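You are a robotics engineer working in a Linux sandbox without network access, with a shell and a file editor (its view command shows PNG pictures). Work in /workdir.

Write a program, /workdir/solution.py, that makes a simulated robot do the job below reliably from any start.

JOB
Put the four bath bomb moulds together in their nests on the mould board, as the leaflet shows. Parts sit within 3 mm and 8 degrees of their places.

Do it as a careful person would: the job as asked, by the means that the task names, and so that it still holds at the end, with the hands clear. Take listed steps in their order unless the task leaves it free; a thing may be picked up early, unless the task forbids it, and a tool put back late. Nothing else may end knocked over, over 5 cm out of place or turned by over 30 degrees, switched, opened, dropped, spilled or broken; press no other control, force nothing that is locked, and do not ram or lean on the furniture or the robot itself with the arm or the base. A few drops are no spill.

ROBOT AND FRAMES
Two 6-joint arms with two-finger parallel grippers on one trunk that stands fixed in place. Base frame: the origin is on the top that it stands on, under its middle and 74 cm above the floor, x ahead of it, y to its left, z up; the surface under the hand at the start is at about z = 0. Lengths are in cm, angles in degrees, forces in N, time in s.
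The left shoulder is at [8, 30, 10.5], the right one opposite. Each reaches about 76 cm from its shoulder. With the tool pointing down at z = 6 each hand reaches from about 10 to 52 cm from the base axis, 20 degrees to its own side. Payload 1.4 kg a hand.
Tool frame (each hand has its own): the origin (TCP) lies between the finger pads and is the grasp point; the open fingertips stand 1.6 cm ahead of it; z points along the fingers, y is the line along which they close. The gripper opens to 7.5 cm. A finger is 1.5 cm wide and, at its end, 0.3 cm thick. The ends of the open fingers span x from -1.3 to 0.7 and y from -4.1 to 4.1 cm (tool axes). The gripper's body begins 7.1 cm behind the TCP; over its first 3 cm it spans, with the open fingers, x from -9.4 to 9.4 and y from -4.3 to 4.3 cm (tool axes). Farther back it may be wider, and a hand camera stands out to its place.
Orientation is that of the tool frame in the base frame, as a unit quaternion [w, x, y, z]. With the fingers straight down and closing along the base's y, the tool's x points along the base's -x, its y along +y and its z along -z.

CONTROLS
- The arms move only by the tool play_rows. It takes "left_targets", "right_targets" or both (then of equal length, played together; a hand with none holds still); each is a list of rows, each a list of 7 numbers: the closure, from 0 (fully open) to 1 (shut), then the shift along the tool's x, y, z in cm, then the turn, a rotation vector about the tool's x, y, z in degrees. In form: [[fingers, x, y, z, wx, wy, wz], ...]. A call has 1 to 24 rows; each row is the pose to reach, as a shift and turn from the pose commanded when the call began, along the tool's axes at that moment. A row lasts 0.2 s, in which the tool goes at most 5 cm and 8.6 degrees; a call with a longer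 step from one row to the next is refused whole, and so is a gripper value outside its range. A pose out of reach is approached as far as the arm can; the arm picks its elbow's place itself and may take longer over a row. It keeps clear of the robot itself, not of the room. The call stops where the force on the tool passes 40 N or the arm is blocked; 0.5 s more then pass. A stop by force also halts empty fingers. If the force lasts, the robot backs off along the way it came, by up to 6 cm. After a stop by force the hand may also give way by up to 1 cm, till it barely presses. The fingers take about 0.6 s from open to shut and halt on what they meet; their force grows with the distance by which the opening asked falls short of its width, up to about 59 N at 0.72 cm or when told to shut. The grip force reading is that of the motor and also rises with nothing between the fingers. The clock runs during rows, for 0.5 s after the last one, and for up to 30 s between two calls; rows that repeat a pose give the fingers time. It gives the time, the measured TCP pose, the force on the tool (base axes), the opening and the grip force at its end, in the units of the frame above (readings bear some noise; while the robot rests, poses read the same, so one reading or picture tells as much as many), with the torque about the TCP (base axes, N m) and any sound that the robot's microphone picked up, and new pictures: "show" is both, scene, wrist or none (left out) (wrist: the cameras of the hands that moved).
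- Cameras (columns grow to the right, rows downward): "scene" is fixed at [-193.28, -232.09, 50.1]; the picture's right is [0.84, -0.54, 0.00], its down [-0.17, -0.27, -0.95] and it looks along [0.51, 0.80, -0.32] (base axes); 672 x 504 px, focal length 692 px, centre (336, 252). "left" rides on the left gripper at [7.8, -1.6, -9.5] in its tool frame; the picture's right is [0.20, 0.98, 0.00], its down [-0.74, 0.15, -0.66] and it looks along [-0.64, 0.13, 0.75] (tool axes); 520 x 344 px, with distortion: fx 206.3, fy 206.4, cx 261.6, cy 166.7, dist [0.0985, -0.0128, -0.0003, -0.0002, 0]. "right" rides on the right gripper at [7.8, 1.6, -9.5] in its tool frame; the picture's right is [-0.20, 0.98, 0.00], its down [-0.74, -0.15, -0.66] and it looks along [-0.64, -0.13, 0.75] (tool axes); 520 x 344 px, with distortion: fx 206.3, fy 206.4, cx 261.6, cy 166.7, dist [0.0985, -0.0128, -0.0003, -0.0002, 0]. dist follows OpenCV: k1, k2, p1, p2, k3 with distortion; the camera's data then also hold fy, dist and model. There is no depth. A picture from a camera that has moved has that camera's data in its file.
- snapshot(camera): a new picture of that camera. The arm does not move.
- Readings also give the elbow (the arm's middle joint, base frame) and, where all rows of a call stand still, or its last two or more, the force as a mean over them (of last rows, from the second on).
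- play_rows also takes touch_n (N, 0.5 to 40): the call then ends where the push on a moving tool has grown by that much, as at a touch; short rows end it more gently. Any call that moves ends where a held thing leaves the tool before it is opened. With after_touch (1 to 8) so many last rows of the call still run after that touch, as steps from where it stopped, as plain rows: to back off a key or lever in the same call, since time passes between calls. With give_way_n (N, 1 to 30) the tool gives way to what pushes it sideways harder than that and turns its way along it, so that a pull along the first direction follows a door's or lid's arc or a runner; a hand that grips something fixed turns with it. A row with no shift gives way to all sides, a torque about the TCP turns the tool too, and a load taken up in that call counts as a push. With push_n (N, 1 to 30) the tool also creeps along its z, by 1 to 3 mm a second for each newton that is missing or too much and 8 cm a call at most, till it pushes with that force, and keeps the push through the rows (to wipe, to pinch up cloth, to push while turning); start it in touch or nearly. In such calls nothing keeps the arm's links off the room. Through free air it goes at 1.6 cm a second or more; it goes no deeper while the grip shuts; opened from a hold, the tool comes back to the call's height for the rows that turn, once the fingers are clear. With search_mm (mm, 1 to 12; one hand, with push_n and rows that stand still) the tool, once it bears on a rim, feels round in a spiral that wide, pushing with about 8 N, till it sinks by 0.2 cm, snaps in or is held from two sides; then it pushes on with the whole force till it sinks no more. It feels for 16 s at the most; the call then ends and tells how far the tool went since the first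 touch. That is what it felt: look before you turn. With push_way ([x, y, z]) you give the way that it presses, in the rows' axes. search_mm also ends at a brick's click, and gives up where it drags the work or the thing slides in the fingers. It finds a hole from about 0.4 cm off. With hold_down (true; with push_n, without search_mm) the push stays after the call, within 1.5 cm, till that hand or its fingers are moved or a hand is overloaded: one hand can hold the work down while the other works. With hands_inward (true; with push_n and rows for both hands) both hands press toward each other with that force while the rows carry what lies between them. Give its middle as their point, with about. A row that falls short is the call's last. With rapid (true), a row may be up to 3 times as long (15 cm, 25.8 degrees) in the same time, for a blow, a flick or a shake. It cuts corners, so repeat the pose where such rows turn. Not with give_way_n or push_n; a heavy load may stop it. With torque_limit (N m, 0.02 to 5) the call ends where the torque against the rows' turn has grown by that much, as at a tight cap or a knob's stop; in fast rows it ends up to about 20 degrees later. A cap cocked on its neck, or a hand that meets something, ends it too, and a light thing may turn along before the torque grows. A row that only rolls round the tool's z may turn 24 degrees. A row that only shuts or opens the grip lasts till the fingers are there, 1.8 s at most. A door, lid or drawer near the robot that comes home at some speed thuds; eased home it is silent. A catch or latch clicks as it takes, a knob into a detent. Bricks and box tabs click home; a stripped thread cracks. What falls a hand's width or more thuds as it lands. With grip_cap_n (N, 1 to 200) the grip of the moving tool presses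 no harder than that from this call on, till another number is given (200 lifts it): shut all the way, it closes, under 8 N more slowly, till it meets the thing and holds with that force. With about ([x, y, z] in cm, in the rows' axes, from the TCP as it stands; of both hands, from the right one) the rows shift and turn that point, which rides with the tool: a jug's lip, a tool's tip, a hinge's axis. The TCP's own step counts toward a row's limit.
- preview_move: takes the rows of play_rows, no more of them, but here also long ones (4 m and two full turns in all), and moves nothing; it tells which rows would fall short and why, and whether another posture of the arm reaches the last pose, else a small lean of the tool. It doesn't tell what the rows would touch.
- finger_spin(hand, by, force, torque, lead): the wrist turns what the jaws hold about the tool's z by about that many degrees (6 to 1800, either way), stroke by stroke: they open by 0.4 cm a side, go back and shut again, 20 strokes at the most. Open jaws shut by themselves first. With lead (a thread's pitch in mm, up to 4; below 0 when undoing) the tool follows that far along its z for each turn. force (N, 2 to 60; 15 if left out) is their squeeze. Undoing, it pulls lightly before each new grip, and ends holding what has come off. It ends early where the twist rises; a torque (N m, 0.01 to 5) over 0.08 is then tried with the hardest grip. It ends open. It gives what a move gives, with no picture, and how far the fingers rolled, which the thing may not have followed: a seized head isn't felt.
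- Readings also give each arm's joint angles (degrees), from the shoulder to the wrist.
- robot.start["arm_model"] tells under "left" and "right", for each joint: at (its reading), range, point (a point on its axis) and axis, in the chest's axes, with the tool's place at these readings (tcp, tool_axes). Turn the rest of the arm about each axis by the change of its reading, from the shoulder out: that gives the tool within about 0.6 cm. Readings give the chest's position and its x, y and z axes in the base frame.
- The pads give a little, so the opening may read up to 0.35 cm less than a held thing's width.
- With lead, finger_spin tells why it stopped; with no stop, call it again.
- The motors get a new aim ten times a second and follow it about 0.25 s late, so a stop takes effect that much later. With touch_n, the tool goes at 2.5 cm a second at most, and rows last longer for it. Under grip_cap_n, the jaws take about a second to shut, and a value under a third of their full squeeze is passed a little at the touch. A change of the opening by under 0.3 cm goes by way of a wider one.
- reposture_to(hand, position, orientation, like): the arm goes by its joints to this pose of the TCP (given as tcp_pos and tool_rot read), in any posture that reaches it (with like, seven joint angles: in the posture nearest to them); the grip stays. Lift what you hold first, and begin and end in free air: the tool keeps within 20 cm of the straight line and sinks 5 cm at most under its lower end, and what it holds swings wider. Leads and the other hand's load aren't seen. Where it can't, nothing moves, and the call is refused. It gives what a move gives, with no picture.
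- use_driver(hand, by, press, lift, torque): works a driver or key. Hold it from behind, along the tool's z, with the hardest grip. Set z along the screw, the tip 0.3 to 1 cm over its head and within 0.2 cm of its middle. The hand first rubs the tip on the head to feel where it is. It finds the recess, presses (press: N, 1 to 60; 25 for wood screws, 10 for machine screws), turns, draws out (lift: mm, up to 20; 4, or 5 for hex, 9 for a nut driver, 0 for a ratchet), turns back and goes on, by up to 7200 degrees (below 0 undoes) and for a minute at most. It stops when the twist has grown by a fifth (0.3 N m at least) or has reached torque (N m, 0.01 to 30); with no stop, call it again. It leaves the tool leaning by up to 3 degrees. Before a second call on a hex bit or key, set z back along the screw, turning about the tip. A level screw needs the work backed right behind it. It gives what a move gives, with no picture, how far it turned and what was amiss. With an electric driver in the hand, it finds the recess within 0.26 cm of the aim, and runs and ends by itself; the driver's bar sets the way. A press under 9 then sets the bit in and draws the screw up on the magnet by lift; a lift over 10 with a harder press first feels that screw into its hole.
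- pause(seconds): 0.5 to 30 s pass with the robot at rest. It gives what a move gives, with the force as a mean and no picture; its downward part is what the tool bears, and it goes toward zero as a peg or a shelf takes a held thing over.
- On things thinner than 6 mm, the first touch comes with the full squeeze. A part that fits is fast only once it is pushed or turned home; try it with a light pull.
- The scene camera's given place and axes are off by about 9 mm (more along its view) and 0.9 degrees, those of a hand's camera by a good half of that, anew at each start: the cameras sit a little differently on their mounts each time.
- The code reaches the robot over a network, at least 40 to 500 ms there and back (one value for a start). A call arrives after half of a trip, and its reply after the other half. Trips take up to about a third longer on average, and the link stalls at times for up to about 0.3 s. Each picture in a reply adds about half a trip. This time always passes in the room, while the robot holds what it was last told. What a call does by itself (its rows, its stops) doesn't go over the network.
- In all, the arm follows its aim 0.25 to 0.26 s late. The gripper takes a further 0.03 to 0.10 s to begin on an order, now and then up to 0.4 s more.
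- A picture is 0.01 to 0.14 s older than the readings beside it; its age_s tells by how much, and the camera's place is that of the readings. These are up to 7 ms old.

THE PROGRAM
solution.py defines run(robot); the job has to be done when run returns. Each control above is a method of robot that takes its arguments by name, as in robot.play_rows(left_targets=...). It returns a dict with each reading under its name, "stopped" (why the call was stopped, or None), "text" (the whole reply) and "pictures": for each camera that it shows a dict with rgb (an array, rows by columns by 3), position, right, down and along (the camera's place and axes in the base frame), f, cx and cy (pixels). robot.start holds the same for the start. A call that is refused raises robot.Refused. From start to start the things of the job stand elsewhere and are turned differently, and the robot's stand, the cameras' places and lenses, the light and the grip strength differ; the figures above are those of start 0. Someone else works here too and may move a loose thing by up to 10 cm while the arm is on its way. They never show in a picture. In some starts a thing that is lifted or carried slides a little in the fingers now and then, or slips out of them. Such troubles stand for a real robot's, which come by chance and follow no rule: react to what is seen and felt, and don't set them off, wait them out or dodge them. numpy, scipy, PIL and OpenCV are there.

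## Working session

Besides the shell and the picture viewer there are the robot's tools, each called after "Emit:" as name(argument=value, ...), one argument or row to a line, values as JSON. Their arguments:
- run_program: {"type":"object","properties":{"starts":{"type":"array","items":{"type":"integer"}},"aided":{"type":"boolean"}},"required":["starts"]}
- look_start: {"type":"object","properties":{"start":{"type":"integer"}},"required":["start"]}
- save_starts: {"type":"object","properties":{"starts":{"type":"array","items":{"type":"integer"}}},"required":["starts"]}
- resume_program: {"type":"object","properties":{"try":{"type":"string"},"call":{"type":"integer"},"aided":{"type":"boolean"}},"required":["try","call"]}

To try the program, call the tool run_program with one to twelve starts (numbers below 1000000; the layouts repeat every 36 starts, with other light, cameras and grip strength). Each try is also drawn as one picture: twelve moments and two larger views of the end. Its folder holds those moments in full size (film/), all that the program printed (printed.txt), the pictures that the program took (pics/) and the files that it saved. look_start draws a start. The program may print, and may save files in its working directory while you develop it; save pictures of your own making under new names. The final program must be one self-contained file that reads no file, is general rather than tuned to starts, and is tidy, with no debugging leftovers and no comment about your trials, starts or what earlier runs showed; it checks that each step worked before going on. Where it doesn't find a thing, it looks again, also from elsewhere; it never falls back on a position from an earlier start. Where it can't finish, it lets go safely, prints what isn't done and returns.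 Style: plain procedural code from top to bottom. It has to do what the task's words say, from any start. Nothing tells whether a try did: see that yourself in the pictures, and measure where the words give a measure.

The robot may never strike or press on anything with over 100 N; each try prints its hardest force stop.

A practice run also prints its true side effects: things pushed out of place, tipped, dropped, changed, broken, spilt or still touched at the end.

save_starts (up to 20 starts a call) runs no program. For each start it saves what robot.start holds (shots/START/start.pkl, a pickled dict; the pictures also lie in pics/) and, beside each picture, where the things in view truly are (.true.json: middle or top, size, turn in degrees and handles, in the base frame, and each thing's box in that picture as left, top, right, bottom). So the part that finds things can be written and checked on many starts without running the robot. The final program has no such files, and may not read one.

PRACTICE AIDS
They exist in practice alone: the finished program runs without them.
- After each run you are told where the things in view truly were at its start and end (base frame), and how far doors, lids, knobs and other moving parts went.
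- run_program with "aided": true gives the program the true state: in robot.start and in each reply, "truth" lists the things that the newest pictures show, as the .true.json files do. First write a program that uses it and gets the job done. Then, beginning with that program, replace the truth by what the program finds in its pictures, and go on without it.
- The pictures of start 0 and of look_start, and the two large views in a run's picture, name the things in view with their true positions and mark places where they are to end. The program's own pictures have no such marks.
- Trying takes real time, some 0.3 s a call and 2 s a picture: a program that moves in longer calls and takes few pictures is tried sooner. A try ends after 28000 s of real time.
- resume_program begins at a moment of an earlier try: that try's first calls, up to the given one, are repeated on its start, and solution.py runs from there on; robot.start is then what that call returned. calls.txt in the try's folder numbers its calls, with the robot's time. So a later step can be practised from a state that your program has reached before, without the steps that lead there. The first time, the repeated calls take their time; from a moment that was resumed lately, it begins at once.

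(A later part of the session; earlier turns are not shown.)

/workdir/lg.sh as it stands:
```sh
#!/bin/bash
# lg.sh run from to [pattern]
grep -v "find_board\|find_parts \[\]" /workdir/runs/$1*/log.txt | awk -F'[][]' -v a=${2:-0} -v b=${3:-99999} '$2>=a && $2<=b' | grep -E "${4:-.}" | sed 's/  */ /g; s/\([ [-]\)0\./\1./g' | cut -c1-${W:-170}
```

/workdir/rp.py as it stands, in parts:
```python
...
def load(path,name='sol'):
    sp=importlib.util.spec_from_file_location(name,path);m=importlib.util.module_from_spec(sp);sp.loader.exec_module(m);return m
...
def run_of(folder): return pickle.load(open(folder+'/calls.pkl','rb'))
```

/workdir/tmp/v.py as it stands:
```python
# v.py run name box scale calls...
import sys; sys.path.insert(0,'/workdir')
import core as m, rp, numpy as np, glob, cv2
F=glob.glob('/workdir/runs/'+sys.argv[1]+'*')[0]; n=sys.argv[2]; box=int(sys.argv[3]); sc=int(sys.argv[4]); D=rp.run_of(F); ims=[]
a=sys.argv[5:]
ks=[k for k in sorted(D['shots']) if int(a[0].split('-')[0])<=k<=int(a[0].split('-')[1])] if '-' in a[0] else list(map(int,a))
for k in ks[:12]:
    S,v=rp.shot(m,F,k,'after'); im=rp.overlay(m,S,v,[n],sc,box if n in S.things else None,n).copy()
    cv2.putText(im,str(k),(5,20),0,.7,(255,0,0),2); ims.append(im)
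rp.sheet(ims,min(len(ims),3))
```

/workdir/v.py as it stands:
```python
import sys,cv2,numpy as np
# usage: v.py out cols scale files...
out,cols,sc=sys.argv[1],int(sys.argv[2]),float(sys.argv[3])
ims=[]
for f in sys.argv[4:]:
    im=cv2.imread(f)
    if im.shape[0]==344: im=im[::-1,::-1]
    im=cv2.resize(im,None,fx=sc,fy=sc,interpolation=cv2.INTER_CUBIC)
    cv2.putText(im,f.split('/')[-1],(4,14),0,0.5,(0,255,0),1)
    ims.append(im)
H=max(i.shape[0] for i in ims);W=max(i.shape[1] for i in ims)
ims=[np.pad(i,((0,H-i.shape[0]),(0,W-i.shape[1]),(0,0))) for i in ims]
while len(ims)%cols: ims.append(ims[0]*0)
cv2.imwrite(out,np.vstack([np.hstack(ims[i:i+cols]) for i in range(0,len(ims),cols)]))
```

Emit:
run_program(
  starts=[74,75,80,81,86,89,94,97,99,103,107,109],
  aided=true,
)

```text
start 74: the program ran to its end; ended at 915 s after 514 calls; force stops 0; side effects: none; picture: runs/028_start74/film.png
truly, at the start (base frame, cm): mould board middle [33.4, 1.0, 0.9], turned -90.0 degrees; heart mould sleeve middle [46.5, -29.0, 2.2], turned 0.0 degrees; heart mould plunger middle [17.1, -3.3, 2.7], turned 164.0 degrees; star mould sleeve middle [19.6, 36.1, 2.2], turned -99.0 degrees; star mould plunger middle [33.7, 21.2, 3.1], turned -33.0 degrees; round mould cup middle [29.1, 31.5, 2.6], turned 68.0 degrees; round mould plunger middle [31.6, -18.0, 3.1], turned -161.0 degrees; hexagon mould cup middle [37.0, -36.5, 2.2], turned -92.0 degrees; hexagon mould plunger middle [28.5, 39.8, 2.7], turned 18.0 degrees; sleeve pan middle [32.4, 24.5, 0.6], turned -90.0 degrees; plunger pan middle [32.4, -22.5, 0.6], turned -90.0 degrees; red hose plug middle [37.2, 46.0, 4.5], turned -90.0 degrees; blue hose plug middle [37.2, 51.5, 4.5], turned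 -90.0 degrees; mould leaflet middle [52.9, 1.0, 13.3], turned -90.0 degrees; red air hose middle [24.1, 55.0, 1.1]; bath bomb press middle [47.1, 68.0, 14.4], turned -90.0 degrees
truly, at the end (base frame, cm): mould board middle [33.4, 1.0, 0.9], turned -90.0 degrees; heart mould sleeve middle [37.6, 5.4, 3.4], turned -90.0 degrees; heart mould plunger middle [37.6, 5.3, 5.3], turned -90.0 degrees; star mould sleeve middle [37.7, -3.5, 3.4], turned -162.0 degrees; star mould plunger middle [37.9, -3.4, 5.3], turned -90.0 degrees; round mould cup middle [29.5, 5.3, 3.4], turned 66.0 degrees; round mould plunger middle [29.5, 5.3, 5.3], turned -130.0 degrees; hexagon mould cup middle [29.4, -3.2, 3.4], turned -30.0 degrees; hexagon mould plunger middle [29.3, -3.2, 5.3], turned -29.0 degrees; sleeve pan middle [32.4, 24.5, 0.6], turned -90.0 degrees; plunger pan middle [32.4, -22.4, 0.6], turned -90.0 degrees; bath bomb press middle [47.1, 68.0, 14.4], turned -90.0 degrees
heart base: the right arm would come too near the robot's body
heart sleeve: practice drop
hexagon cup: the right arm stopped: stopped in row 15 (right hand): the held thing left the tool; the commanded pose is now the measured one
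hexagon cup: practice drop
All four moulds are put together.
[289] MOVED round mould plunger [31.6, -18.0, 3.1] -161.0 -> [30.5, -17.6, 3.1] -159.0 0
[289] STOPPED stopped in row 15 (right hand): the held thing left the tool; the commanded pose is now the measured one
done 10 calls 514 real 1347 cpu 120

start 75: the program ran to its end; ended at 732 s after 380 calls; force stops 0; side effects: none; picture: runs/028_start75/film.png
truly, at the start (base frame, cm): mould board middle [28.3, 5.1, 0.9], turned -90.0 degrees; heart mould base middle [12.3, 47.2, 0.7], turned 111.0 degrees; heart mould sleeve middle [14.0, -23.8, 2.2], turned 69.0 degrees; heart mould plunger middle [33.3, -20.2, 3.1], turned -73.0 degrees; star mould base middle [12.1, -10.4, 0.7], turned -86.0 degrees; star mould sleeve middle [25.3, 23.9, 2.6], turned 133.0 degrees; star mould plunger middle [13.4, 20.1, 2.7], turned -30.0 degrees; round mould cup middle [45.4, 36.1, 2.2], turned -148.0 degrees; round mould plunger middle [22.8, -14.5, 3.1], turned 81.0 degrees; hexagon mould plunger middle [14.0, 5.1, 2.7], turned 105.0 degrees; sleeve pan middle [27.4, 29.5, 0.6], turned -90.0 degrees; mould leaflet middle [47.9, 6.0, 13.3], turned -90.0 degrees; plunger pan middle [27.4, -17.5, 0.6], turned -90.0 degrees; blue air hose middle [22.6, 60.5, 1.5]; blue hose plug middle [32.2, 64.5, 4.5], turned -90.0 degrees; red air hose middle [19.1, 60.0, 1.1]
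truly, at the end (base frame, cm): mould board middle [28.3, 5.1, 0.9], turned -90.0 degrees; heart mould base middle [32.5, 9.3, 1.9], turned -90.0 degrees; heart mould sleeve middle [32.5, 9.2, 3.4], turned -90.0 degrees; heart mould plunger middle [32.5, 9.2, 5.3], turned -90.0 degrees; star mould sleeve middle [32.5, 0.7, 3.4], turned 125.0 degrees; star mould plunger middle [32.7, 0.8, 5.3], turned -91.0 degrees; hexagon mould cup middle [24.2, 0.8, 3.4], turned -30.0 degrees; hexagon mould plunger middle [24.2, 0.9, 5.3], turned 91.0 degrees; red air hose middle [19.1, 60.0, 1.1]; blue air hose middle [22.6, 60.5, 1.5]; blue hose plug middle [32.2, 64.5, 4.5], turned -90.0 degrees; sleeve pan middle [27.4, 29.5, 0.6], turned -90.0 degrees; red hose plug middle [32.2, 69.0, 4.5], turned -90.0 degrees; yellow hose plug middle [32.2, 73.5, 4.5], turned -90.0 degrees; yellow air hose middle [21.4, 77.5, 1.4]; plunger pan middle [27.4, -17.5, 0.6], turned -90.0 degrees
heart base: practice drop
round plunger: practice drop
All four moulds are put together.

done 10 calls 380 real 1096 cpu 79

start 80: the program ran to its end; ended at 775 s after 380 calls; force stops 0; side effects: none; picture: runs/028_start80/film.png
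truly, at the start (base frame, cm): mould board middle [28.5, 0.6, 0.9], turned -171.0 degrees; heart mould base middle [36.4, 25.0, 1.1], turned 99.0 degrees; heart mould sleeve middle [49.1, -28.7, 2.2], turned 101.0 degrees; heart mould plunger middle [16.5, -25.4, 2.7], turned -86.0 degrees; star mould base middle [35.6, -29.2, 1.1], turned 144.0 degrees; star mould sleeve middle [17.6, 29.5, 2.2], turned -163.0 degrees; star mould plunger middle [34.0, 39.9, 2.7], turned -95.0 degrees; round mould cup middle [50.3, 33.6, 2.2], turned 71.0 degrees; round mould plunger middle [18.1, -14.6, 2.7], turned 32.0 degrees; hexagon mould cup middle [32.9, -42.6, 2.2], turned -131.0 degrees; hexagon mould plunger middle [26.1, 27.6, 3.1], turned 5.0 degrees; sleeve pan middle [32.4, 24.5, 0.6], turned -90.0 degrees; plunger pan middle [32.4, -22.5, 0.6], turned -90.0 degrees; red hose plug middle [37.2, 46.0, 4.5], turned -90.0 degrees; blue hose plug middle [37.2, 51.5, 4.5], turned -90.0 degrees; blue air hose middle [27.6, 55.5, 1.5]
truly, at the end (base frame, cm): mould board middle [28.5, 0.6, 0.9], turned -172.0 degrees; heart mould base middle [33.4, -3.0, 1.9], turned -171.0 degrees; heart mould sleeve middle [33.4, -2.9, 3.4], turned -172.0 degrees; heart mould plunger middle [33.4, -3.0, 5.3], turned -172.0 degrees; star mould sleeve middle [24.8, -4.3, 3.4], turned 117.0 degrees; star mould plunger middle [24.9, -4.4, 5.3], turned -172.0 degrees; round mould cup middle [32.1, 5.3, 3.4], turned -40.0 degrees; round mould plunger middle [32.1, 5.3, 5.3], turned 42.0 degrees; hexagon mould cup middle [23.6, 3.9, 3.4], turned -51.0 degrees; hexagon mould plunger middle [23.7, 3.9, 5.3], turned -112.0 degrees; red air hose middle [24.1, 55.0, 1.1]; blue air hose middle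 [27.6, 55.5, 1.5]; red hose plug middle [37.2, 46.0, 4.5], turned -90.0 degrees; blue hose plug middle [37.2, 51.5, 4.5], turned -90.0 degrees; blue hose plug middle [37.2, 59.5, 4.5], turned -90.0 degrees; red hose plug middle [37.2, 64.0, 4.5], turned -90.0 degrees
heart sleeve: practice drop
star plunger: practice drop
All four moulds are put together.
[195] MOVED round mould cup [50.3, 33.6, 2.2] 71.0 -> [50.3, 27.1, 2.2] 70.0 0
done 10 calls 380 real 1165 cpu 81

start 81: the program ran to its end; ended at 852 s after 408 calls; force stops 0; side effects: none; picture: runs/028_start81/film.png
truly, at the start (base frame, cm): mould board middle [33.4, 1.0, 0.9], turned -90.0 degrees; heart mould base middle [15.0, 31.8, 0.7], turned -109.0 degrees; heart mould sleeve middle [26.7, -29.4, 2.6], turned -50.0 degrees; heart mould plunger middle [12.3, -11.5, 2.7], turned 15.0 degrees; star mould base middle [35.2, -22.9, 1.1], turned -33.0 degrees; star mould sleeve middle [51.7, 29.8, 2.2], turned 8.0 degrees; star mould plunger middle [31.6, 40.0, 2.7], turned -145.0 degrees; round mould plunger middle [16.0, -3.3, 2.7], turned 117.0 degrees; hexagon mould cup middle [31.7, -41.4, 2.2], turned -5.0 degrees; hexagon mould plunger middle [35.7, 28.2, 3.1], turned 56.0 degrees; sleeve pan middle [32.4, 24.5, 0.6], turned -90.0 degrees; plunger pan middle [32.4, -22.5, 0.6], turned -90.0 degrees; red hose plug middle [37.2, 46.0, 4.5], turned -90.0 degrees; blue hose plug middle [37.2, 51.5, 4.5], turned -90.0 degrees; mould leaflet middle [52.9, 1.0, 13.3], turned -90.0 degrees; red air hose middle [24.1, 55.0, 1.1]
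truly, at the end (base frame, cm): mould board middle [33.4, 1.0, 0.9], turned -90.0 degrees; heart mould base middle [37.6, 5.3, 1.9], turned -91.0 degrees; heart mould sleeve middle [37.6, 5.3, 3.4], turned -91.0 degrees; star mould sleeve middle [37.7, -3.2, 3.4], turned -18.0 degrees; star mould plunger middle [37.5, -3.4, 5.3], turned 126.0 degrees; round mould cup middle [29.4, 5.3, 3.4], turned -79.0 degrees; hexagon mould cup middle [29.4, -3.3, 3.4], turned 30.0 degrees; hexagon mould plunger middle [29.4, -3.3, 5.3], turned 30.0 degrees; red air hose middle [24.1, 55.0, 1.1]; yellow air hose middle [26.4, 72.5, 1.4]; sleeve pan middle [32.4, 24.5, 0.6], turned -90.0 degrees; plunger pan middle [32.4, -22.5, 0.6], turned -90.0 degrees; bath bomb press middle [47.1, 68.0, 14.4], turned -90.0 degrees
heart base: practice drop
round plunger: practice drop
All four moulds are put together.
[241] MOVED star mould plunger [31.6, 40.0, 2.7] -145.0 -> [28.7, 40.6, 2.7] -146.0 0
done 10 calls 408 real 1218 cpu 101

start 86: the program ran to its end; ended at 635 s after 332 calls; force stops 0; side effects: none; picture: runs/028_start86/film.png
truly, at the start (base frame, cm): mould board middle [18.4, -8.7, 0.9], turned -84.0 degrees; heart mould sleeve middle [35.2, -8.0, 2.2], turned -63.0 degrees; heart mould plunger middle [20.0, -27.4, 2.7], turned 111.0 degrees; star mould base middle [34.7, -26.5, 1.1], turned -161.0 degrees; star mould sleeve middle [16.2, 6.9, 2.2], turned 21.0 degrees; star mould plunger middle [50.4, 19.2, 2.7], turned -174.0 degrees; round mould cup middle [38.0, 21.3, 2.6], turned -90.0 degrees; round mould plunger middle [34.5, -36.2, 3.1], turned -44.0 degrees; hexagon mould cup middle [40.1, -50.2, 2.2], turned 67.0 degrees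; hexagon mould plunger middle [16.2, 23.2, 2.7], turned -76.0 degrees; plunger pan middle [32.4, -32.5, 0.6], turned -90.0 degrees; sleeve pan middle [32.4, 14.5, 0.6], turned -90.0 degrees; red hose plug middle [37.2, 36.0, 4.5], turned -90.0 degrees; blue hose plug middle [37.2, 41.5, 4.5], turned -90.0 degrees; mould leaflet middle [52.9, -9.0, 13.3], turned -90.0 degrees; blue air hose middle [27.6, 45.5, 1.5]
truly, at the end (base frame, cm): mould board middle [18.4, -8.7, 0.9], turned -84.0 degrees; heart mould base middle [22.2, -4.1, 1.9], turned -84.0 degrees; heart mould sleeve middle [22.2, -4.1, 3.4], turned -85.0 degrees; heart mould plunger middle [22.2, -4.1, 5.3], turned -85.0 degrees; star mould sleeve middle [23.1, -12.4, 3.4], turned -12.0 degrees; star mould plunger middle [23.0, -12.6, 5.3], turned 132.0 degrees; hexagon mould cup middle [14.9, -13.3, 3.4], turned 156.0 degrees; hexagon mould plunger middle [14.9, -13.3, 5.3], turned -144.0 degrees; plunger pan middle [32.4, -32.5, 0.6], turned -90.0 degrees; bath bomb press middle [47.1, 58.0, 14.4], turned -90.0 degrees; sleeve pan middle [32.4, 14.5, 0.6], turned -90.0 degrees
heart base: practice drop
heart sleeve: practice drop
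All four moulds are put together.

done 10 calls 332 real 960 cpu 74

start 89: the program ran to its end; ended at 614 s after 333 calls; force stops 0; side effects: none; picture: runs/028_start89/film.png
truly, at the start (base frame, cm): mould board middle [32.7, -19.3, 0.9], turned -88.0 degrees; heart mould base middle [51.5, 8.0, 0.7], turned -64.0 degrees; heart mould sleeve middle [30.6, -49.9, 2.6], turned -98.0 degrees; heart mould plunger middle [38.3, -48.1, 3.1], turned -30.0 degrees; star mould base middle [15.5, -59.2, 0.7], turned 107.0 degrees; star mould plunger middle [15.4, -9.4, 2.7], turned 22.0 degrees; round mould cup middle [27.8, -2.8, 2.6], turned -26.0 degrees; round mould plunger middle [17.2, -38.3, 2.7], turned 146.0 degrees; hexagon mould cup middle [42.8, -58.7, 2.2], turned -130.0 degrees; hexagon mould plunger middle [30.0, 20.4, 2.7], turned -137.0 degrees; blue hose plug middle [37.2, 31.5, 4.5], turned -90.0 degrees; red hose plug middle [37.2, 26.0, 4.5], turned -90.0 degrees; blue air hose middle [27.6, 35.5, 1.5]; blue hose plug middle [37.2, 39.5, 4.5], turned -90.0 degrees; red air hose middle [24.1, 35.0, 1.1]; red hose plug middle [37.2, 44.0, 4.5], turned -90.0 degrees
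truly, at the end (base frame, cm): mould board middle [32.7, -19.3, 0.9], turned -88.0 degrees; heart mould base middle [36.7, -14.9, 1.9], turned -88.0 degrees; heart mould sleeve middle [36.7, -14.9, 3.4], turned -89.0 degrees; heart mould plunger middle [36.7, -14.9, 5.3], turned -89.0 degrees; star mould base middle [37.1, -23.6, 1.9], turned -159.0 degrees; star mould sleeve middle [37.1, -23.6, 3.4], turned -159.0 degrees; star mould plunger middle [37.1, -23.3, 5.3], turned -15.0 degrees; round mould cup middle [28.5, -15.2, 3.4], turned -25.0 degrees; round mould plunger middle [28.5, -15.2, 5.3], turned -93.0 degrees; hexagon mould cup middle [28.8, -23.7, 3.4], turned -89.0 degrees; hexagon mould plunger middle [28.8, -23.7, 5.3], turned 151.0 degrees; red air hose middle [24.1, 35.0, 1.1]; blue air hose middle [27.6, 35.5, 1.5]; plunger pan middle [32.4, -42.5, 0.6], turned -90.0 degrees; bath bomb press middle [47.1, 48.0, 14.4], turned -90.0 degrees; mould leaflet middle [52.9, -19.0, 13.3], turned -90.0 degrees
round cup: practice drop
hexagon plunger: the right arm stopped: stopped in row 4 (right hand): the held thing left the tool; the commanded pose is now the measured one
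star plunger: practice drop
All four moulds are put together.
[243] STOPPED stopped in row 4 (right hand): the held thing left the tool; the commanded pose is now the measured one
done 10 calls 333 real 980 cpu 74

start 94: the program ran to its end; ended at 785 s after 412 calls; force stops 0; side effects: none; picture: runs/028_start94/film.png
truly, at the start (base frame, cm): mould board middle [33.4, -19.0, 0.9], turned -90.0 degrees; heart mould base middle [16.5, 18.3, 0.7], turned -101.0 degrees; heart mould plunger middle [54.3, -45.4, 2.7], turned 97.0 degrees; star mould base middle [33.6, -36.4, 1.1], turned 101.0 degrees; star mould sleeve middle [10.2, -5.1, 2.2], turned 53.0 degrees; star mould plunger middle [36.2, 3.6, 3.1], turned -82.0 degrees; round mould cup middle [51.3, 9.3, 2.2], turned 78.0 degrees; hexagon mould cup middle [13.4, -51.3, 2.2], turned -24.0 degrees; hexagon mould plunger middle [26.3, 6.9, 3.1], turned -129.0 degrees; blue hose plug middle [37.2, 31.5, 4.5], turned -90.0 degrees; red hose plug middle [37.2, 26.0, 4.5], turned -90.0 degrees; blue air hose middle [27.6, 35.5, 1.5]; blue hose plug middle [37.2, 39.5, 4.5], turned -90.0 degrees; red air hose middle [24.1, 35.0, 1.1]; mould leaflet middle [52.9, -19.0, 13.3], turned -90.0 degrees; red hose plug middle [37.2, 44.0, 4.5], turned -90.0 degrees
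truly, at the end (base frame, cm): mould board middle [33.4, -19.0, 0.9], turned -90.0 degrees; heart mould sleeve middle [37.6, -14.7, 3.4], turned -90.0 degrees; heart mould plunger middle [37.6, -14.7, 5.3], turned -90.0 degrees; star mould sleeve middle [37.7, -23.1, 3.4], turned -19.0 degrees; star mould plunger middle [37.8, -23.2, 5.3], turned -91.0 degrees; round mould cup middle [29.4, -14.7, 3.4], turned 47.0 degrees; round mould plunger middle [29.4, -14.7, 5.3], turned -89.0 degrees; hexagon mould cup middle [29.3, -23.3, 3.4], turned 91.0 degrees; hexagon mould plunger middle [29.4, -23.3, 5.3], turned 151.0 degrees; yellow air hose middle [26.4, 52.5, 1.4]; plunger pan middle [32.4, -42.5, 0.6], turned -90.0 degrees; red air hose middle [24.1, 35.0, 1.1]; blue air hose middle [27.6, 35.5, 1.5]; yellow hose plug middle [37.2, 56.5, 4.5], turned -90.0 degrees; black hose plug middle [37.2, 61.5, 4.5], turned -90.0 degrees; blue hose plug middle [37.2, 31.5, 4.5], turned -90.0 degrees
star base: practice drop
heart sleeve: practice drop
heart plunger: lost sight of the heart plunger
heart plunger: the heart plunger does not go down
All four moulds are put together.

done 10 calls 412 real 1241 cpu 106

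start 97: the program ran to its end; ended at 708 s after 343 calls; force stops 0; side effects: none; picture: runs/028_start97/film.png
truly, at the start (base frame, cm): mould board middle [33.4, 11.0, 0.9], turned -90.0 degrees; heart mould sleeve middle [27.7, -10.7, 2.6], turned -79.0 degrees; heart mould plunger middle [50.4, -24.4, 2.7], turned -83.0 degrees; star mould base middle [15.8, -0.2, 0.7], turned -40.0 degrees; star mould sleeve middle [14.7, 32.5, 2.2], turned -87.0 degrees; star mould plunger middle [38.1, 27.6, 3.1], turned -110.0 degrees; round mould cup middle [53.3, 38.4, 2.2], turned -107.0 degrees; round mould plunger middle [18.9, -8.6, 2.7], turned -123.0 degrees; hexagon mould cup middle [17.9, -30.1, 2.2], turned -93.0 degrees; hexagon mould plunger middle [18.8, 45.2, 2.7], turned -87.0 degrees; sleeve pan middle [32.4, 34.5, 0.6], turned -90.0 degrees; plunger pan middle [31.7, -13.2, 0.6], turned -90.0 degrees; mould leaflet middle [52.9, 11.0, 13.3], turned -90.0 degrees; red hose plug middle [37.2, 56.0, 4.5], turned -90.0 degrees; blue hose plug middle [37.2, 61.5, 4.5], turned -90.0 degrees; blue air hose middle [27.6, 65.5, 1.5]
truly, at the end (base frame, cm): mould board middle [33.4, 11.0, 0.9], turned -90.0 degrees; heart mould base middle [37.5, 15.3, 1.9], turned -90.0 degrees; heart mould sleeve middle [37.5, 15.3, 3.4], turned -90.0 degrees; heart mould plunger middle [37.5, 15.3, 5.3], turned -90.0 degrees; star mould sleeve middle [37.6, 6.7, 3.4], turned 126.0 degrees; star mould plunger middle [37.7, 6.6, 5.3], turned -162.0 degrees; round mould cup middle [29.4, 15.3, 3.4], turned -165.0 degrees; round mould plunger middle [29.4, 15.3, 5.3], turned -91.0 degrees; hexagon mould cup middle [29.4, 6.7, 3.4], turned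 -29.0 degrees; hexagon mould plunger middle [29.4, 6.7, 5.3], turned 151.0 degrees; red hose plug middle [37.2, 56.0, 4.5], turned -90.0 degrees; red air hose middle [24.1, 65.0, 1.1]; blue air hose middle [27.6, 65.5, 1.5]; sleeve pan middle [32.4, 34.5, 0.6], turned -90.0 degrees; blue hose plug middle [37.2, 61.5, 4.5], turned -90.0 degrees; blue hose plug middle [37.2, 69.5, 4.5], turned -90.0 degrees
star base: practice drop
heart base: practice drop
All four moulds are put together.

done 10 calls 343 real 1078 cpu 78

start 99: the program ran to its end; ended at 748 s after 388 calls; force stops 0; side effects: none; picture: runs/028_start99/film.png
truly, at the start (base frame, cm): mould board middle [33.4, 1.0, 0.9], turned -90.0 degrees; heart mould sleeve middle [25.3, -38.4, 2.2], turned 75.0 degrees; heart mould plunger middle [51.9, -26.1, 2.7], turned 68.0 degrees; star mould base middle [5.6, -13.5, 0.7], turned -121.0 degrees; star mould sleeve middle [7.4, 14.6, 2.2], turned -178.0 degrees; star mould plunger middle [18.5, 40.0, 2.7], turned 11.0 degrees; round mould cup middle [38.0, 31.3, 2.6], turned -90.0 degrees; round mould plunger middle [44.7, -40.3, 2.7], turned -91.0 degrees; hexagon mould cup middle [38.0, -29.3, 2.6], turned -75.0 degrees; hexagon mould plunger middle [15.6, -1.5, 2.7], turned -57.0 degrees; sleeve pan middle [32.4, 24.5, 0.6], turned -90.0 degrees; plunger pan middle [32.4, -22.5, 0.6], turned -90.0 degrees; red hose plug middle [37.2, 46.0, 4.5], turned -90.0 degrees; blue hose plug middle [37.2, 51.5, 4.5], turned -90.0 degrees; blue air hose middle [27.6, 55.5, 1.5]; blue hose plug middle [37.2, 59.5, 4.5], turned -90.0 degrees
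truly, at the end (base frame, cm): mould board middle [33.4, 1.0, 0.9], turned -90.0 degrees; heart mould sleeve middle [37.5, 5.3, 3.4], turned -90.0 degrees; heart mould plunger middle [37.6, 5.3, 5.3], turned -90.0 degrees; star mould sleeve middle [37.7, -3.5, 3.4], turned -162.0 degrees; star mould plunger middle [37.8, -3.3, 5.3], turned -90.0 degrees; round mould cup middle [29.4, 5.3, 3.4], turned -122.0 degrees; round mould plunger middle [29.4, 5.3, 5.3], turned -32.0 degrees; hexagon mould cup middle [29.4, -3.3, 3.4], turned -29.0 degrees; hexagon mould plunger middle [29.4, -3.3, 5.3], turned -89.0 degrees; red air hose middle [24.1, 55.0, 1.1]; blue air hose middle [27.6, 55.5, 1.5]; blue hose plug middle [37.2, 51.5, 4.5], turned -90.0 degrees; blue hose plug middle [37.2, 59.5, 4.5], turned -90.0 degrees; sleeve pan middle [32.4, 24.5, 0.6], turned -90.0 degrees; plunger pan middle [32.4, -22.5, 0.6], turned -90.0 degrees; bath bomb press middle [47.1, 68.0, 14.4], turned -90.0 degrees
star sleeve: the left arm would come too near the robot's body
star sleeve: practice drop
round cup: practice drop
All four moulds are put together.
[304] MOVED star mould plunger [18.5, 40.0, 2.7] 11.0 -> [26.5, 40.4, 2.7] 11.0 0
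done 10 calls 388 real 1121 cpu 83

start 103: the program ran to its end; ended at 551 s after 315 calls; force stops 0; side effects: none; picture: runs/028_start103/film.png
truly, at the start (base frame, cm): mould board middle [27.8, -30.5, 0.9], turned 2.0 degrees; heart mould sleeve middle [13.7, -50.8, 2.2], turned -179.0 degrees; heart mould plunger middle [49.8, -57.4, 2.7], turned 178.0 degrees; star mould base middle [21.0, -72.2, 0.7], turned 9.0 degrees; star mould sleeve middle [17.7, 5.1, 2.2], turned 87.0 degrees; star mould plunger middle [47.2, 5.4, 2.7], turned 121.0 degrees; round mould cup middle [37.7, -2.7, 2.6], turned 79.0 degrees; round mould plunger middle [27.9, -54.7, 3.1], turned 23.0 degrees; hexagon mould cup middle [38.0, -59.3, 2.6], turned -75.0 degrees; hexagon mould plunger middle [11.8, -9.1, 2.7], turned -22.0 degrees; blue hose plug middle [37.2, 29.5, 4.5], turned -90.0 degrees; red hose plug middle [37.2, 34.0, 4.5], turned -90.0 degrees; blue air hose middle [27.6, 25.5, 1.5]; blue hose plug middle [37.2, 21.5, 4.5], turned -90.0 degrees; mould leaflet middle [52.9, -29.0, 13.3], turned -90.0 degrees; red air hose middle [24.1, 25.0, 1.1]
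truly, at the end (base frame, cm): mould board middle [27.8, -30.5, 0.9], turned 2.0 degrees; heart mould base middle [23.4, -26.4, 1.9], turned 3.0 degrees; heart mould sleeve middle [23.3, -26.5, 3.4], turned 3.0 degrees; heart mould plunger middle [23.4, -26.5, 5.3], turned 3.0 degrees; star mould sleeve middle [32.0, -26.0, 3.4], turned 2.0 degrees; star mould plunger middle [31.8, -26.1, 5.3], turned 74.0 degrees; round mould cup middle [23.7, -34.6, 3.4], turned 51.0 degrees; round mould plunger middle [23.7, -34.6, 5.3], turned 25.0 degrees; hexagon mould cup middle [32.2, -34.3, 3.4], turned -58.0 degrees; hexagon mould plunger middle [32.2, -34.3, 5.3], turned -58.0 degrees; yellow air hose middle [26.4, 42.5, 1.4]; plunger pan middle [32.4, -52.5, 0.6], turned -90.0 degrees; red air hose middle [24.1, 25.0, 1.1]; blue air hose middle [27.6, 25.5, 1.5]; bath bomb press middle [47.1, 38.0, 14.4], turned -90.0 degrees; blue hose plug middle [37.2, 21.5, 4.5], turned -90.0 degrees
star base: practice drop
hexagon plunger: practice drop
All four moulds are put together.

done 10 calls 315 real 892 cpu 65

start 107: the program ran to its end; ended at 655 s after 371 calls; force stops 0; side effects: none; picture: runs/028_start107/film.png
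truly, at the start (base frame, cm): mould board middle [33.4, 11.0, 0.9], turned -90.0 degrees; heart mould plunger middle [34.2, -30.4, 2.7], turned 76.0 degrees; star mould base middle [50.3, -15.4, 0.7], turned -117.0 degrees; star mould plunger middle [38.1, 27.6, 3.1], turned -110.0 degrees; round mould cup middle [49.8, 36.9, 2.2], turned 92.0 degrees; hexagon mould cup middle [38.0, -19.3, 2.6], turned -75.0 degrees; sleeve pan middle [32.4, 34.5, 0.6], turned -90.0 degrees; plunger pan middle [32.4, -12.5, 0.6], turned -90.0 degrees; mould leaflet middle [52.9, 11.0, 13.3], turned -90.0 degrees; red hose plug middle [37.2, 56.0, 4.5], turned -90.0 degrees
truly, at the end (base frame, cm): mould board middle [33.4, 11.0, 0.9], turned -90.0 degrees; heart mould sleeve middle [37.6, 15.2, 3.4], turned -90.0 degrees; heart mould plunger middle [37.6, 15.2, 5.3], turned -90.0 degrees; star mould sleeve middle [37.7, 6.7, 3.4], turned 126.0 degrees; star mould plunger middle [37.8, 6.7, 5.3], turned -162.0 degrees; round mould cup middle [29.4, 15.3, 3.4], turned 3.0 degrees; round mould plunger middle [29.5, 15.3, 5.3], turned 28.0 degrees; hexagon mould cup middle [29.3, 6.7, 3.4], turned -90.0 degrees; hexagon mould plunger middle [29.3, 6.7, 5.3], turned 90.0 degrees; sleeve pan middle [32.4, 34.5, 0.6], turned -90.0 degrees; plunger pan middle [32.4, -12.5, 0.6], turned -90.0 degrees; bath bomb press middle [47.1, 78.0, 14.4], turned -90.0 degrees
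hexagon cup: practice drop
hexagon plunger: practice drop
All four moulds are put together.

done 10 calls 371 real 1007 cpu 78

start 109: the program ran to its end; ended at 689 s after 360 calls; force stops 0; side effects: none; picture: runs/028_start109/film.png
truly, at the start (base frame, cm): mould board middle [27.6, -28.4, 0.9], turned -92.0 degrees; heart mould base middle [53.6, -4.0, 0.7], turned 120.0 degrees; heart mould sleeve middle [14.9, -50.7, 2.2], turned 13.0 degrees; heart mould plunger middle [49.1, -58.3, 2.7], turned -25.0 degrees; star mould base middle [25.0, -68.2, 0.7], turned 145.0 degrees; star mould sleeve middle [29.5, 10.3, 2.2], turned -150.0 degrees; star mould plunger middle [9.5, -2.0, 2.7], turned 109.0 degrees; round mould cup middle [29.6, -11.7, 2.6], turned -123.0 degrees; round mould plunger middle [31.5, -44.7, 3.1], turned -136.0 degrees; hexagon mould cup middle [29.3, -53.0, 2.6], turned 150.0 degrees; hexagon mould plunger middle [39.0, -6.1, 3.1], turned -89.0 degrees; blue hose plug middle [37.2, 29.5, 4.5], turned -90.0 degrees; red hose plug middle [37.2, 34.0, 4.5], turned -90.0 degrees; blue air hose middle [27.6, 25.5, 1.5]; blue hose plug middle [37.2, 21.5, 4.5], turned -90.0 degrees; yellow hose plug middle [37.2, 38.5, 4.5], turned -90.0 degrees
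truly, at the end (base frame, cm): mould board middle [27.6, -28.4, 0.9], turned -92.0 degrees; heart mould sleeve middle [32.0, -24.3, 3.4], turned -95.0 degrees; star mould base middle [31.8, -33.1, 1.9], turned -165.0 degrees; star mould sleeve middle [31.6, -33.0, 3.4], turned 124.0 degrees; star mould plunger middle [31.9, -33.0, 5.3], turned -93.0 degrees; round mould cup middle [23.7, -24.0, 3.4], turned 144.0 degrees; round mould plunger middle [23.7, -24.0, 5.3], turned -109.0 degrees; hexagon mould cup middle [23.4, -32.6, 3.4], turned -152.0 degrees; hexagon mould plunger middle [23.3, -32.6, 5.3], turned -152.0 degrees; plunger pan middle [32.4, -52.5, 0.6], turned -90.0 degrees; bath bomb press middle [47.1, 38.0, 14.4], turned -90.0 degrees; mould leaflet middle [53.1, -31.0, 13.3], turned -91.0 degrees
round cup: practice drop
hexagon plunger: practice drop
All four moulds are put together.

done 10 calls 360 real 1071 cpu 86
```

```bash
cd /workdir; export OMP_NUM_THREADS=1 OPENBLAS_NUM_THREADS=1; python3 chk.py runs/028_* | grep -v "PRACTICE\|practice drop\|IN SEAT\|SEARCH\|guard" | cut -c1-185
```

```text
runs/028_start103 Fmax (3.8, 83) | stab 0.09/0.0/0 heab 0.06/0.0/1 stas 0.05/0.0/0 heas 0.09/0.0/1 hexc 0.08/0.0/-0 rouc 0.11/0.0/-0 hexp 0.08/0.0/-0 roup 0.11/0.0/-0 stap 0.09/0.0/0 he
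runs/028_start107 Fmax (4.3, 93) | stab 0.08/0.0/0 heab 0.11/0.0/0 stas 0.09/0.0/0 heas 0.11/0.0/0 hexc 0.09/0.0/0 rouc 0.04/0.0/0 hexp 0.09/0.0/0 roup 0.14/0.0/-0 stap 0.16/0.0/0 heap 
   [326] RELEASE .059114412107309035 (array([16. , 5. , .1]), 0, array([73.72, 35.69, 6.28, 16.8 , 14.32, .37]))
runs/028_start109 Fmax (5.2, 34) | stab 0.10/0.0/-1 heab 0.07/0.0/-2 stas 0.13/0.0/0 heas 0.07/0.0/-3 hexc 0.04/0.0/-0 rouc 0.05/0.0/-0 hexp 0.14/0.0/-0 roup 0.05/0.0/0 stap 0.13/0.0/-1
   [82] PLAN heart base right cost 7.78 slack 0 polar [ 28.86 52.78 2.42 -41.69 28.04 . ] theta 28 direct False
   [90] RELEASE 1.4864756976831028 (array([ 16. , -62.15, .1 ]), 0, array([-74.03, 33.48, 2.36, 33.29, 27.35, -.47]))
   LOW [298] find_parts [('stap', array([ 9.11, -1.72, .25]), 'err [-.53 .23 .25 .29]')] s1 stap 156/68 | s8 stap 156/67
runs/028_start74 Fmax (6.5, 313) | stab 0.06/0.0/0 heab 0.08/0.0/0 stas 0.12/0.0/0 heas 0.09/0.0/0 hexc 0.12/0.0/0 rouc 0.14/0.0/0 hexp 0.15/0.0/1 roup 0.14/0.0/-0 stap 0.10/0.0/0 heap 
   [101] TROUBLE Trouble("the right arm would come too near the robot's body") 4 ['assemble', 'advance', 'pick', 'creep']
   [131] PLAN heart base left cost 4.38 slack 0 polar [-55.63 11.7 2.52 44.36 6.96 .03] theta 7 direct False
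   [142] RELEASE 1.4808501615170462 (array([14.5 , 11.26, .1 ]), 0, array([-63.32, 19.95, 2.29, -56.77, 6.37, .35]))
   [239] STANCE True 4 4 17 82/433 t18 82/436 t18 82/436 t18 ('board', array([36.76, 4.71, 3.9 ]), array([-.31, .05, .95]), 18) truth {'centre': [37.1, 5.5, 4.1], 'yaw': -91.0, 'tilt': 
   [239] NOT SEATED heart sleeve rel [-.24 .33 .61 18.17 -1.76]
   [289] MOVED round mould plunger [31.6, -18.0, 3.1] -161.0 -> [30.5, -17.6, 3.1] -159.0 0
   [289] STOPPED stopped in row 15 (right hand): the held thing left the tool; the commanded pose is now the measured one
   [289] TROUBLE Trouble('the right arm stopped: stopped in row 15 (right hand): the held thing left the tool; the commanded pose is now the measured one') 8 ['assemble', 'advance', 'in
   [304] STANCE True 4 4 0 81/319 t88 81/319 t88 80/319 t88 ('table', array([ 35.36, -19.13, 3.16]), array([ .99, -.17, .02]), 89) truth {'centre': [36.7, -18.1, 2.9], 'yaw': -98.0, 'ti
   [306] PLAN hexagon cup right cost 11.80 slack 0 polar [ 19.94 31.14 3.6 -24.43 -7.52 30.67] theta 80 direct False
   [317] RELEASE 3.581811925973642 (array([ 34.4 , -27.75, 1.54]), 30, array([ 4.47, 29.02, 3.58, -5.85, 49.76, 1.42]))
runs/028_start75 Fmax (5.5, 173) | stab 0.10/0.0/-1 heab 0.11/0.0/0 stas 0.06/0.0/-1 heas 0.21/0.0/0 hexc 0.09/0.0/0 rouc 0.14/0.0/-0 hexp 0.15/0.0/1 roup 0.04/0.0/-0 stap 0.05/0.0/-1 h
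   [140] PLAN heart sleeve right cost 6.02 slack 0 polar [ 42.75 9.47 3.86 -24.48 -9.98 .06] theta 10 direct False
   [151] RELEASE .8215566132875249 (array([ 41.5 , -30.17, .1 ]), 0, array([ -.57, 36.01, 3.85, -109.16, -10.14, .41]))
runs/028_start80 Fmax (5.0, 342) | stab 0.03/0.0/0 heab 0.05/0.0/1 stas 0.04/0.0/1 heas 0.09/0.0/0 hexc 0.10/0.0/1 rouc 0.15/0.0/0 hexp 0.08/0.0/0 roup 0.15/0.0/0 stap 0.05/0.0/0 heap 0
   [195] MOVED round mould cup [50.3, 33.6, 2.2] 71.0 -> [50.3, 27.1, 2.2] 70.0 0
   LOW [197] find_parts [('rouc', array([48.87, 28.02, -.26]), 'err [-1.43 .92 -.26 -. ]')] s7 rouc 100/80 | s1528 rouc 99/16
   [338] RELEASE .2305974133860325 (array([ 29.5 , -23.38, .1 ]), 0, array([ 15.77, 24.47, 6.03, -75.22, -.18, .21]))
runs/028_start81 Fmax (6.0, 200) | stab 0.06/0.0/0 heab 0.03/0.0/-1 stas 0.04/0.0/0 heas 0.03/0.0/-1 hexc 0.03/0.0/-0 rouc 0.04/0.0/0 hexp 0.03/0.0/-0 roup 0.04/0.0/-0 stap 0.08/0.0/0 h
   [105] PLAN heart base left cost 9.76 slack 0 polar [ 16.69 9.03 2.4 56.27 -27.98 .02] theta 28 direct False
   [116] RELEASE 2.440037108298502 (array([14.63, 11.72, .6 ]), 12, array([-64.94, 20.23, 2.61, 94.58, -14.11, .05]))
   [241] MOVED star mould plunger [31.6, 40.0, 2.7] -145.0 -> [28.7, 40.6, 2.7] -146.0 0
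   [319] STANCE True 4 3 41 79/537 t23 79/534 t23 78/530 t23 ('board', array([29.89, 6.7 , 7.68]), array([.27, .3 , .91]), 24) truth {'centre': [29.9, 5.9, 7.5], 'yaw': 152.0, 'tilt': 2
   [319] NOT SEATED round plunger rel [ .07 -.45 2.61 23.89 5.72]
   LOW [330] load round plunger w 2.31 s1 roup 146/27 | s4 roup 80/45 | s1 roup 122/66
runs/028_start86 Fmax (4.7, 282) | stab 0.08/0.0/0 heab 0.14/0.0/0 stas 0.07/0.0/0 heas 0.14/0.0/-1 hexc 0.12/0.0/-0 rouc 0.09/0.0/-0 hexp 0.12/0.0/0 roup 0.09/0.0/-0 stap 0.04/0.0/0 he
runs/028_start89 Fmax (5.5, 231) | stab 0.10/0.0/1 heab 0.09/0.0/0 stas 0.10/0.0/1 heas 0.09/0.0/-1 hexc 0.07/0.0/-1 rouc 0.07/0.0/0 hexp 0.07/0.0/-1 roup 0.07/0.0/-0 stap 0.09/0.0/1 he
   [243] STOPPED stopped in row 4 (right hand): the held thing left the tool; the commanded pose is now the measured one
   [243] TROUBLE Trouble('the right arm stopped: stopped in row 4 (right hand): the held thing left the tool; the commanded pose is now the measured one') 9 ['assemble', 'advance', 'ins
runs/028_start94 Fmax (5.3, 357) | stab 0.02/0.0/-1 heab 0.03/0.0/0 stas 0.14/0.0/-1 heas 0.03/0.0/0 hexc 0.09/0.0/1 rouc 0.04/0.0/-0 hexp 0.03/0.0/1 roup 0.04/0.0/0 stap 0.12/0.0/-1 he
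   [166] STANCE True 4 4 17 80/446 t17 79/446 t17 79/446 t17 ('board', array([ 36.85, -15.4 , 3.85]), array([-.28, .12, .95]), 18) truth {'centre': [37.1, -14.4, 4.0], 'yaw': -93.0, 'ti
   [166] NOT SEATED heart sleeve rel [ .01 .15 .57 17.71 -2.02]
   [351] PLAN heart plunger right cost 4.12 slack 0 polar [-19.27 49.26 6.17 -31.9 14. -.02] theta 14 direct True
   [352] obs NONE err [-1.45 -1.15 .21 1.82] s0 | s7 heap 34/50 | s3 
   [352] TROUBLE Lost('heart plunger') 4 ['assemble', 'advance', 'pick', 'see_part']
   [357] PLAN heart plunger right cost 4.75 slack 0 polar [-19.38 49.25 6.17 -17.19 14. -.02] theta 14 direct True
   LOW [365] load heart plunger w 2.32 s4 heap 160/18 | s4 heap 80/31 | s0 heap 51/52
   LOW [388] load heart plunger w 2.32 s25 heap 127/77 | s1 heap 70/35 | s272 heap 128/46
   [388] TROUBLE Trouble('the heart plunger does not go down') 3 ['assemble', 'advance', 'insert']
runs/028_start97 Fmax (6.1, 324) | stab 0.03/0.0/0 heab 0.13/0.0/0 stas 0.07/0.0/0 heas 0.13/0.0/0 hexc 0.03/0.0/1 rouc 0.04/0.0/-0 hexp 0.03/0.0/1 roup 0.04/0.0/-0 stap 0.07/0.0/0 heap
   [106] PLAN star sleeve left cost 5.45 slack 0 polar [ 16.6 7.78 4.13 29.25 -19.55 12.73] theta 23 direct True
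runs/028_start99 Fmax (4.9, 355) | stab 0.05/0.0/0 heab 0.11/0.0/0 stas 0.12/0.0/0 heas 0.13/0.0/0 hexc 0.03/0.0/1 rouc 0.04/0.0/-0 hexp 0.03/0.0/1 roup 0.04/0.0/-0 stap 0.05/0.0/0 heap
   [124] TROUBLE Trouble("the left arm would come too near the robot's body") 4 ['assemble', 'advance', 'pick', 'creep']
   [304] MOVED star mould plunger [18.5, 40.0, 2.7] 11.0 -> [26.5, 40.4, 2.7] 11.0 0
   LOW [305] find_parts [('stap', array([27.99, 39.55, .06]), 'err [ 1.46 -.71 .06 -1.22]')] s4 stap 155/81 | s1921 stap 155/21
   [338] PLAN heart plunger right cost 3.99 slack 0 polar [ 2.4 46.12 5.63 64.58 42. .02] theta 42 direct False
   [346] RELEASE .36165009662357656 (array([32.5 , 20.24, .1 ]), 0, array([ 62.75, 56.26, 6.11, -29.89, 38.16, -1.97]))
```

```bash
cd /workdir; export OMP_NUM_THREADS=1 OPENBLAS_NUM_THREADS=1; python3 - <<'EOF'
import pickle,glob
for F in sorted(glob.glob('runs/028_*'))+['runs/026_start73']:
    D=pickle.load(open(F+'/calls.pkl','rb')); last=None; out=[]
    for i,(n,k,r) in enumerate([(0,0,D['start'])]+D['calls']):
        if isinstance(r,str): continue
        for t in r.get('truth') or []:
            if 'leaflet' in t['name'] and (t['centre'],t['yaw'])!=last: last=(t['centre'],t['yaw']); out.append((i,last))
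    print(F,out[:4])
EOF
W=230 ./lg.sh 028_start94 349 400
```

```text
runs/028_start103 [(0, ([52.9, -29.0, 13.3], -90.0))]
runs/028_start107 [(0, ([52.9, 11.0, 13.3], -90.0))]
runs/028_start109 [(21, ([53.1, -31.0, 13.3], -91.0))]
runs/028_start74 [(0, ([52.9, 1.0, 13.3], -90.0))]
runs/028_start75 [(0, ([47.9, 6.0, 13.3], -90.0))]
runs/028_start80 [(13, ([52.9, 1.0, 13.3], -90.0))]
runs/028_start81 [(0, ([52.9, 1.0, 13.3], -90.0))]
runs/028_start86 [(0, ([52.9, -9.0, 13.3], -90.0))]
runs/028_start89 [(23, ([52.9, -19.0, 13.3], -90.0))]
runs/028_start94 [(0, ([52.9, -19.0, 13.3], -90.0))]
runs/028_start97 [(0, ([52.9, 11.0, 13.3], -90.0))]
runs/028_start99 [(11, ([52.9, 1.0, 13.3], -90.0))]
runs/026_start73 [(34, ([53.1, -31.0, 13.3], -91.0))]
[351] PLAN heart plunger right cost 4.12 slack 0 polar [-19.27 49.26 6.17 -31.9 14. -.02] theta 14 direct True
[352] obs NONE err [-1.45 -1.15 .21 1.82] s0 | s7 heap 34/50 | s3 
[352] TROUBLE Lost('heart plunger') 4 ['assemble', 'advance', 'pick', 'see_part']
[352] SEARCH
[355] find_parts ['heap'] 
[357] PLAN heart plunger right cost 4.75 slack 0 polar [-19.38 49.25 6.17 -17.19 14. -.02] theta 14 direct True
[358] find_parts [('heap', array([ 53. , -46.57, .18]), 'err [-1.3 -1.17 .18 .51]')] s4 heap 132/89 | s9 heap 125/90
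[360] obs err [-1.27 -1.18 .16 .3 ] s1 heap 115/80
[365] load heart plunger w 2.32 s4 heap 160/18 | s4 heap 80/31 | s0 heap 51/52
[369] obs err [-.97 -.79 1.29 14.07] rel [ .04 -.01 6.99 .87 -.93] s9 board 114/94 stap 61/85 hexp 72/66 roup 44/65 rouc 41/68 stas 108/80 hexc 79/64 heap 52/63
[370] carry h 4.08 miss [ .02 -.05 -.12] F [-.2, -.5, -.5] 
[371] obs err [-.99 -.91 1.19 13.46] rel [ .02 -.03 4.09 .09 -.54] s0 | s3 board 112/94 stap 63/90 hexp 71/78 roup 43/62 rouc 36/88 stas 106/87 hexc 73/83 heap 53/66
[374] carry h 3.29 miss [ .04 .01 -.01] F [-1.1, -.1, .0] 
[375] obs err [-.94 -.92 1.27 12.51] rel [-.03 .06 3.27 .15 -.49] s4 board 112/97 stap 63/85 hexp 69/76 roup 46/65 rouc 35/82 stas 106/90 hexc 73/84 heap 53/60 | s3 board 112/97 stap 63/88 hexp 69/78 roup 46/63 rouc 35/82 stas 106
[376] carry h 2.85 miss [ .36 -.26 .4 ] F [-.3, 1.4, 2.9] push
[377] carry h 2.80 miss [ .39 -.24 .7 ] F [.8, 1.3, 3.4] push
[379] carry h 3.23 miss [-.02 .03 -.07] F [.4, -.4, -.1] 
[380] obs err [-.96 -.88 1.21 12.81] rel [-.15 -.01 3.21 .28 -.19] s11 board 113/96 stap 63/88 hexp 69/78 roup 46/65 rouc 35/82 stas 106/92 hexc 72/79 heap 53/60 | s10 board 113/95 stap 63/88 hexp 69/75 roup 46/60 rouc 35/80 stas 
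[383] carry h 3.34 miss [ .02 -. .04] F [-.9, -1.4, -1.1] 
[384] obs err [-.91 -.93 1.25 12.89] rel [-.1 -.05 3.35 .24 -.11] s4 board 112/97 stap 63/82 hexp 69/79 roup 44/59 rouc 35/80 stas 106/82 hexc 73/83 heap 53/62 | s4 board 112/97 stap 63/84 hexp 69/76 roup 44/56 rouc 35/80 stas 106
[385] carry h 2.82 miss [ .29 -.19 .37] F [.7, .4, 2.2] push
[386] carry h 2.75 miss [ .42 -.38 .65] F [-.6, -.2, 2.5] push
[387] carry h 2.72 miss [ .5 -.38 1.03] F [.0, .5, 4.1] push
[388] obs err [-.82 -.74 1.15 14.27] rel [.49 .54 2.75 2.39 .27] s12 board 104/100 stap 63/82 hexp 70/77 roup 35/65 rouc 34/91 stas 105/89 hexc 72/84 heap 52/51 | s5 board 99/100 stap 63/80 hexp 70/74 roup 31/67 rouc 31/90 stas 10
[388] load heart plunger w 2.32 s25 heap 127/77 | s1 heap 70/35 | s272 heap 128/46
[388] TROUBLE Trouble('the heart plunger does not go down') 3 ['assemble', 'advance', 'insert']
[392] obs err [ .12 .05 -.02 -.05] rel [-.17 .03 4.98 .42 -.05] s14 board 109/98 hexp 74/83 roup 75/85 rouc 66/81 hexc 64/82 heas 78/82 heap 128/81 | s13 board 112/98 hexp 74/81 roup 73/89 rouc 64/82 hexc 65/83 heas 72/77 heap 128
[393] carry h 4.17 miss [-.04 -.02 -.03] F [.4, 2.0, -.8] 
[394] obs err [ .05 .08 -.05 -.22] rel [ .16 -.05 4.15 .65 -1.22] s0 heas 83/84 | s11 board 111/95 hexp 74/78 roup 75/84 rouc 65/86 hexc 66/90 heas 62/80 heap 128/76 | s6 board 111/94 hexp 74/78 roup 75/84 rouc 65/87 hexc 66/90 he
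[397] carry h 3.33 miss [.01 .16 .03] F [-2.4, -1.2, -1.4] 
[398] obs err [ .04 .06 -. -.5 ] rel [ .05 .13 3.4 .22 -1.5 ] s10 board 111/95 stap 26/76 hexp 76/82 roup 75/85 rouc 65/80 stas 28/92 hexc 68/88 heas 66/80 heap 128/78
[399] carry h 2.54 miss [.02 .01 .09] F [-.2, .1, .5] push
[400] carry h 1.67 miss [-.02 .02 -.01] F [-.2, .2, .1] push
```

```bash
cd /workdir; export OMP_NUM_THREADS=1 OPENBLAS_NUM_THREADS=1; rm -f tmp/m.png; python3 tmp/v.py 028_start94 'heart plunger' 330 2 352 358 365 369 388 391 2>&1 | tail -1 || true; python3 -c "
import rp
D=rp.run_of('runs/028_start94'); print([k for k in D['shots'] if k>349])"
```

```text
KeyError: 391
[352, 355, 358, 360, 365, 369, 371, 375, 380, 384, 388, 392, 394, 398, 403, 407, 410]
```

```bash
cd /workdir; export OMP_NUM_THREADS=1 OPENBLAS_NUM_THREADS=1; grep -l leaflet shots/1/pics/*.true.json | head -1 | xargs python3 -c "
import json,sys
print([(t['centre'],t['yaw']) for t in (lambda d: d if isinstance(d,list) else d.get('things',[]))(json.load(open(sys.argv[1]))) if 'leaflet' in t['name']])"; rm -f tmp/m.png; python3 tmp/v.py 028_start94 'heart plunger' 340 2 352 360 365 369 388 392
```

```text
Traceback (most recent call last):
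  File "<string>", line 3, in <module>
    print([(t['centre'],t['yaw']) for t in (lambda d: d if isinstance(d,list) else d.get('things',[]))(json.load(open(sys.argv[1]))) if 'leaflet' in t['name']])
                                                                                                                      ~~~~~~~~^^^
IndexError: list index out of range
```

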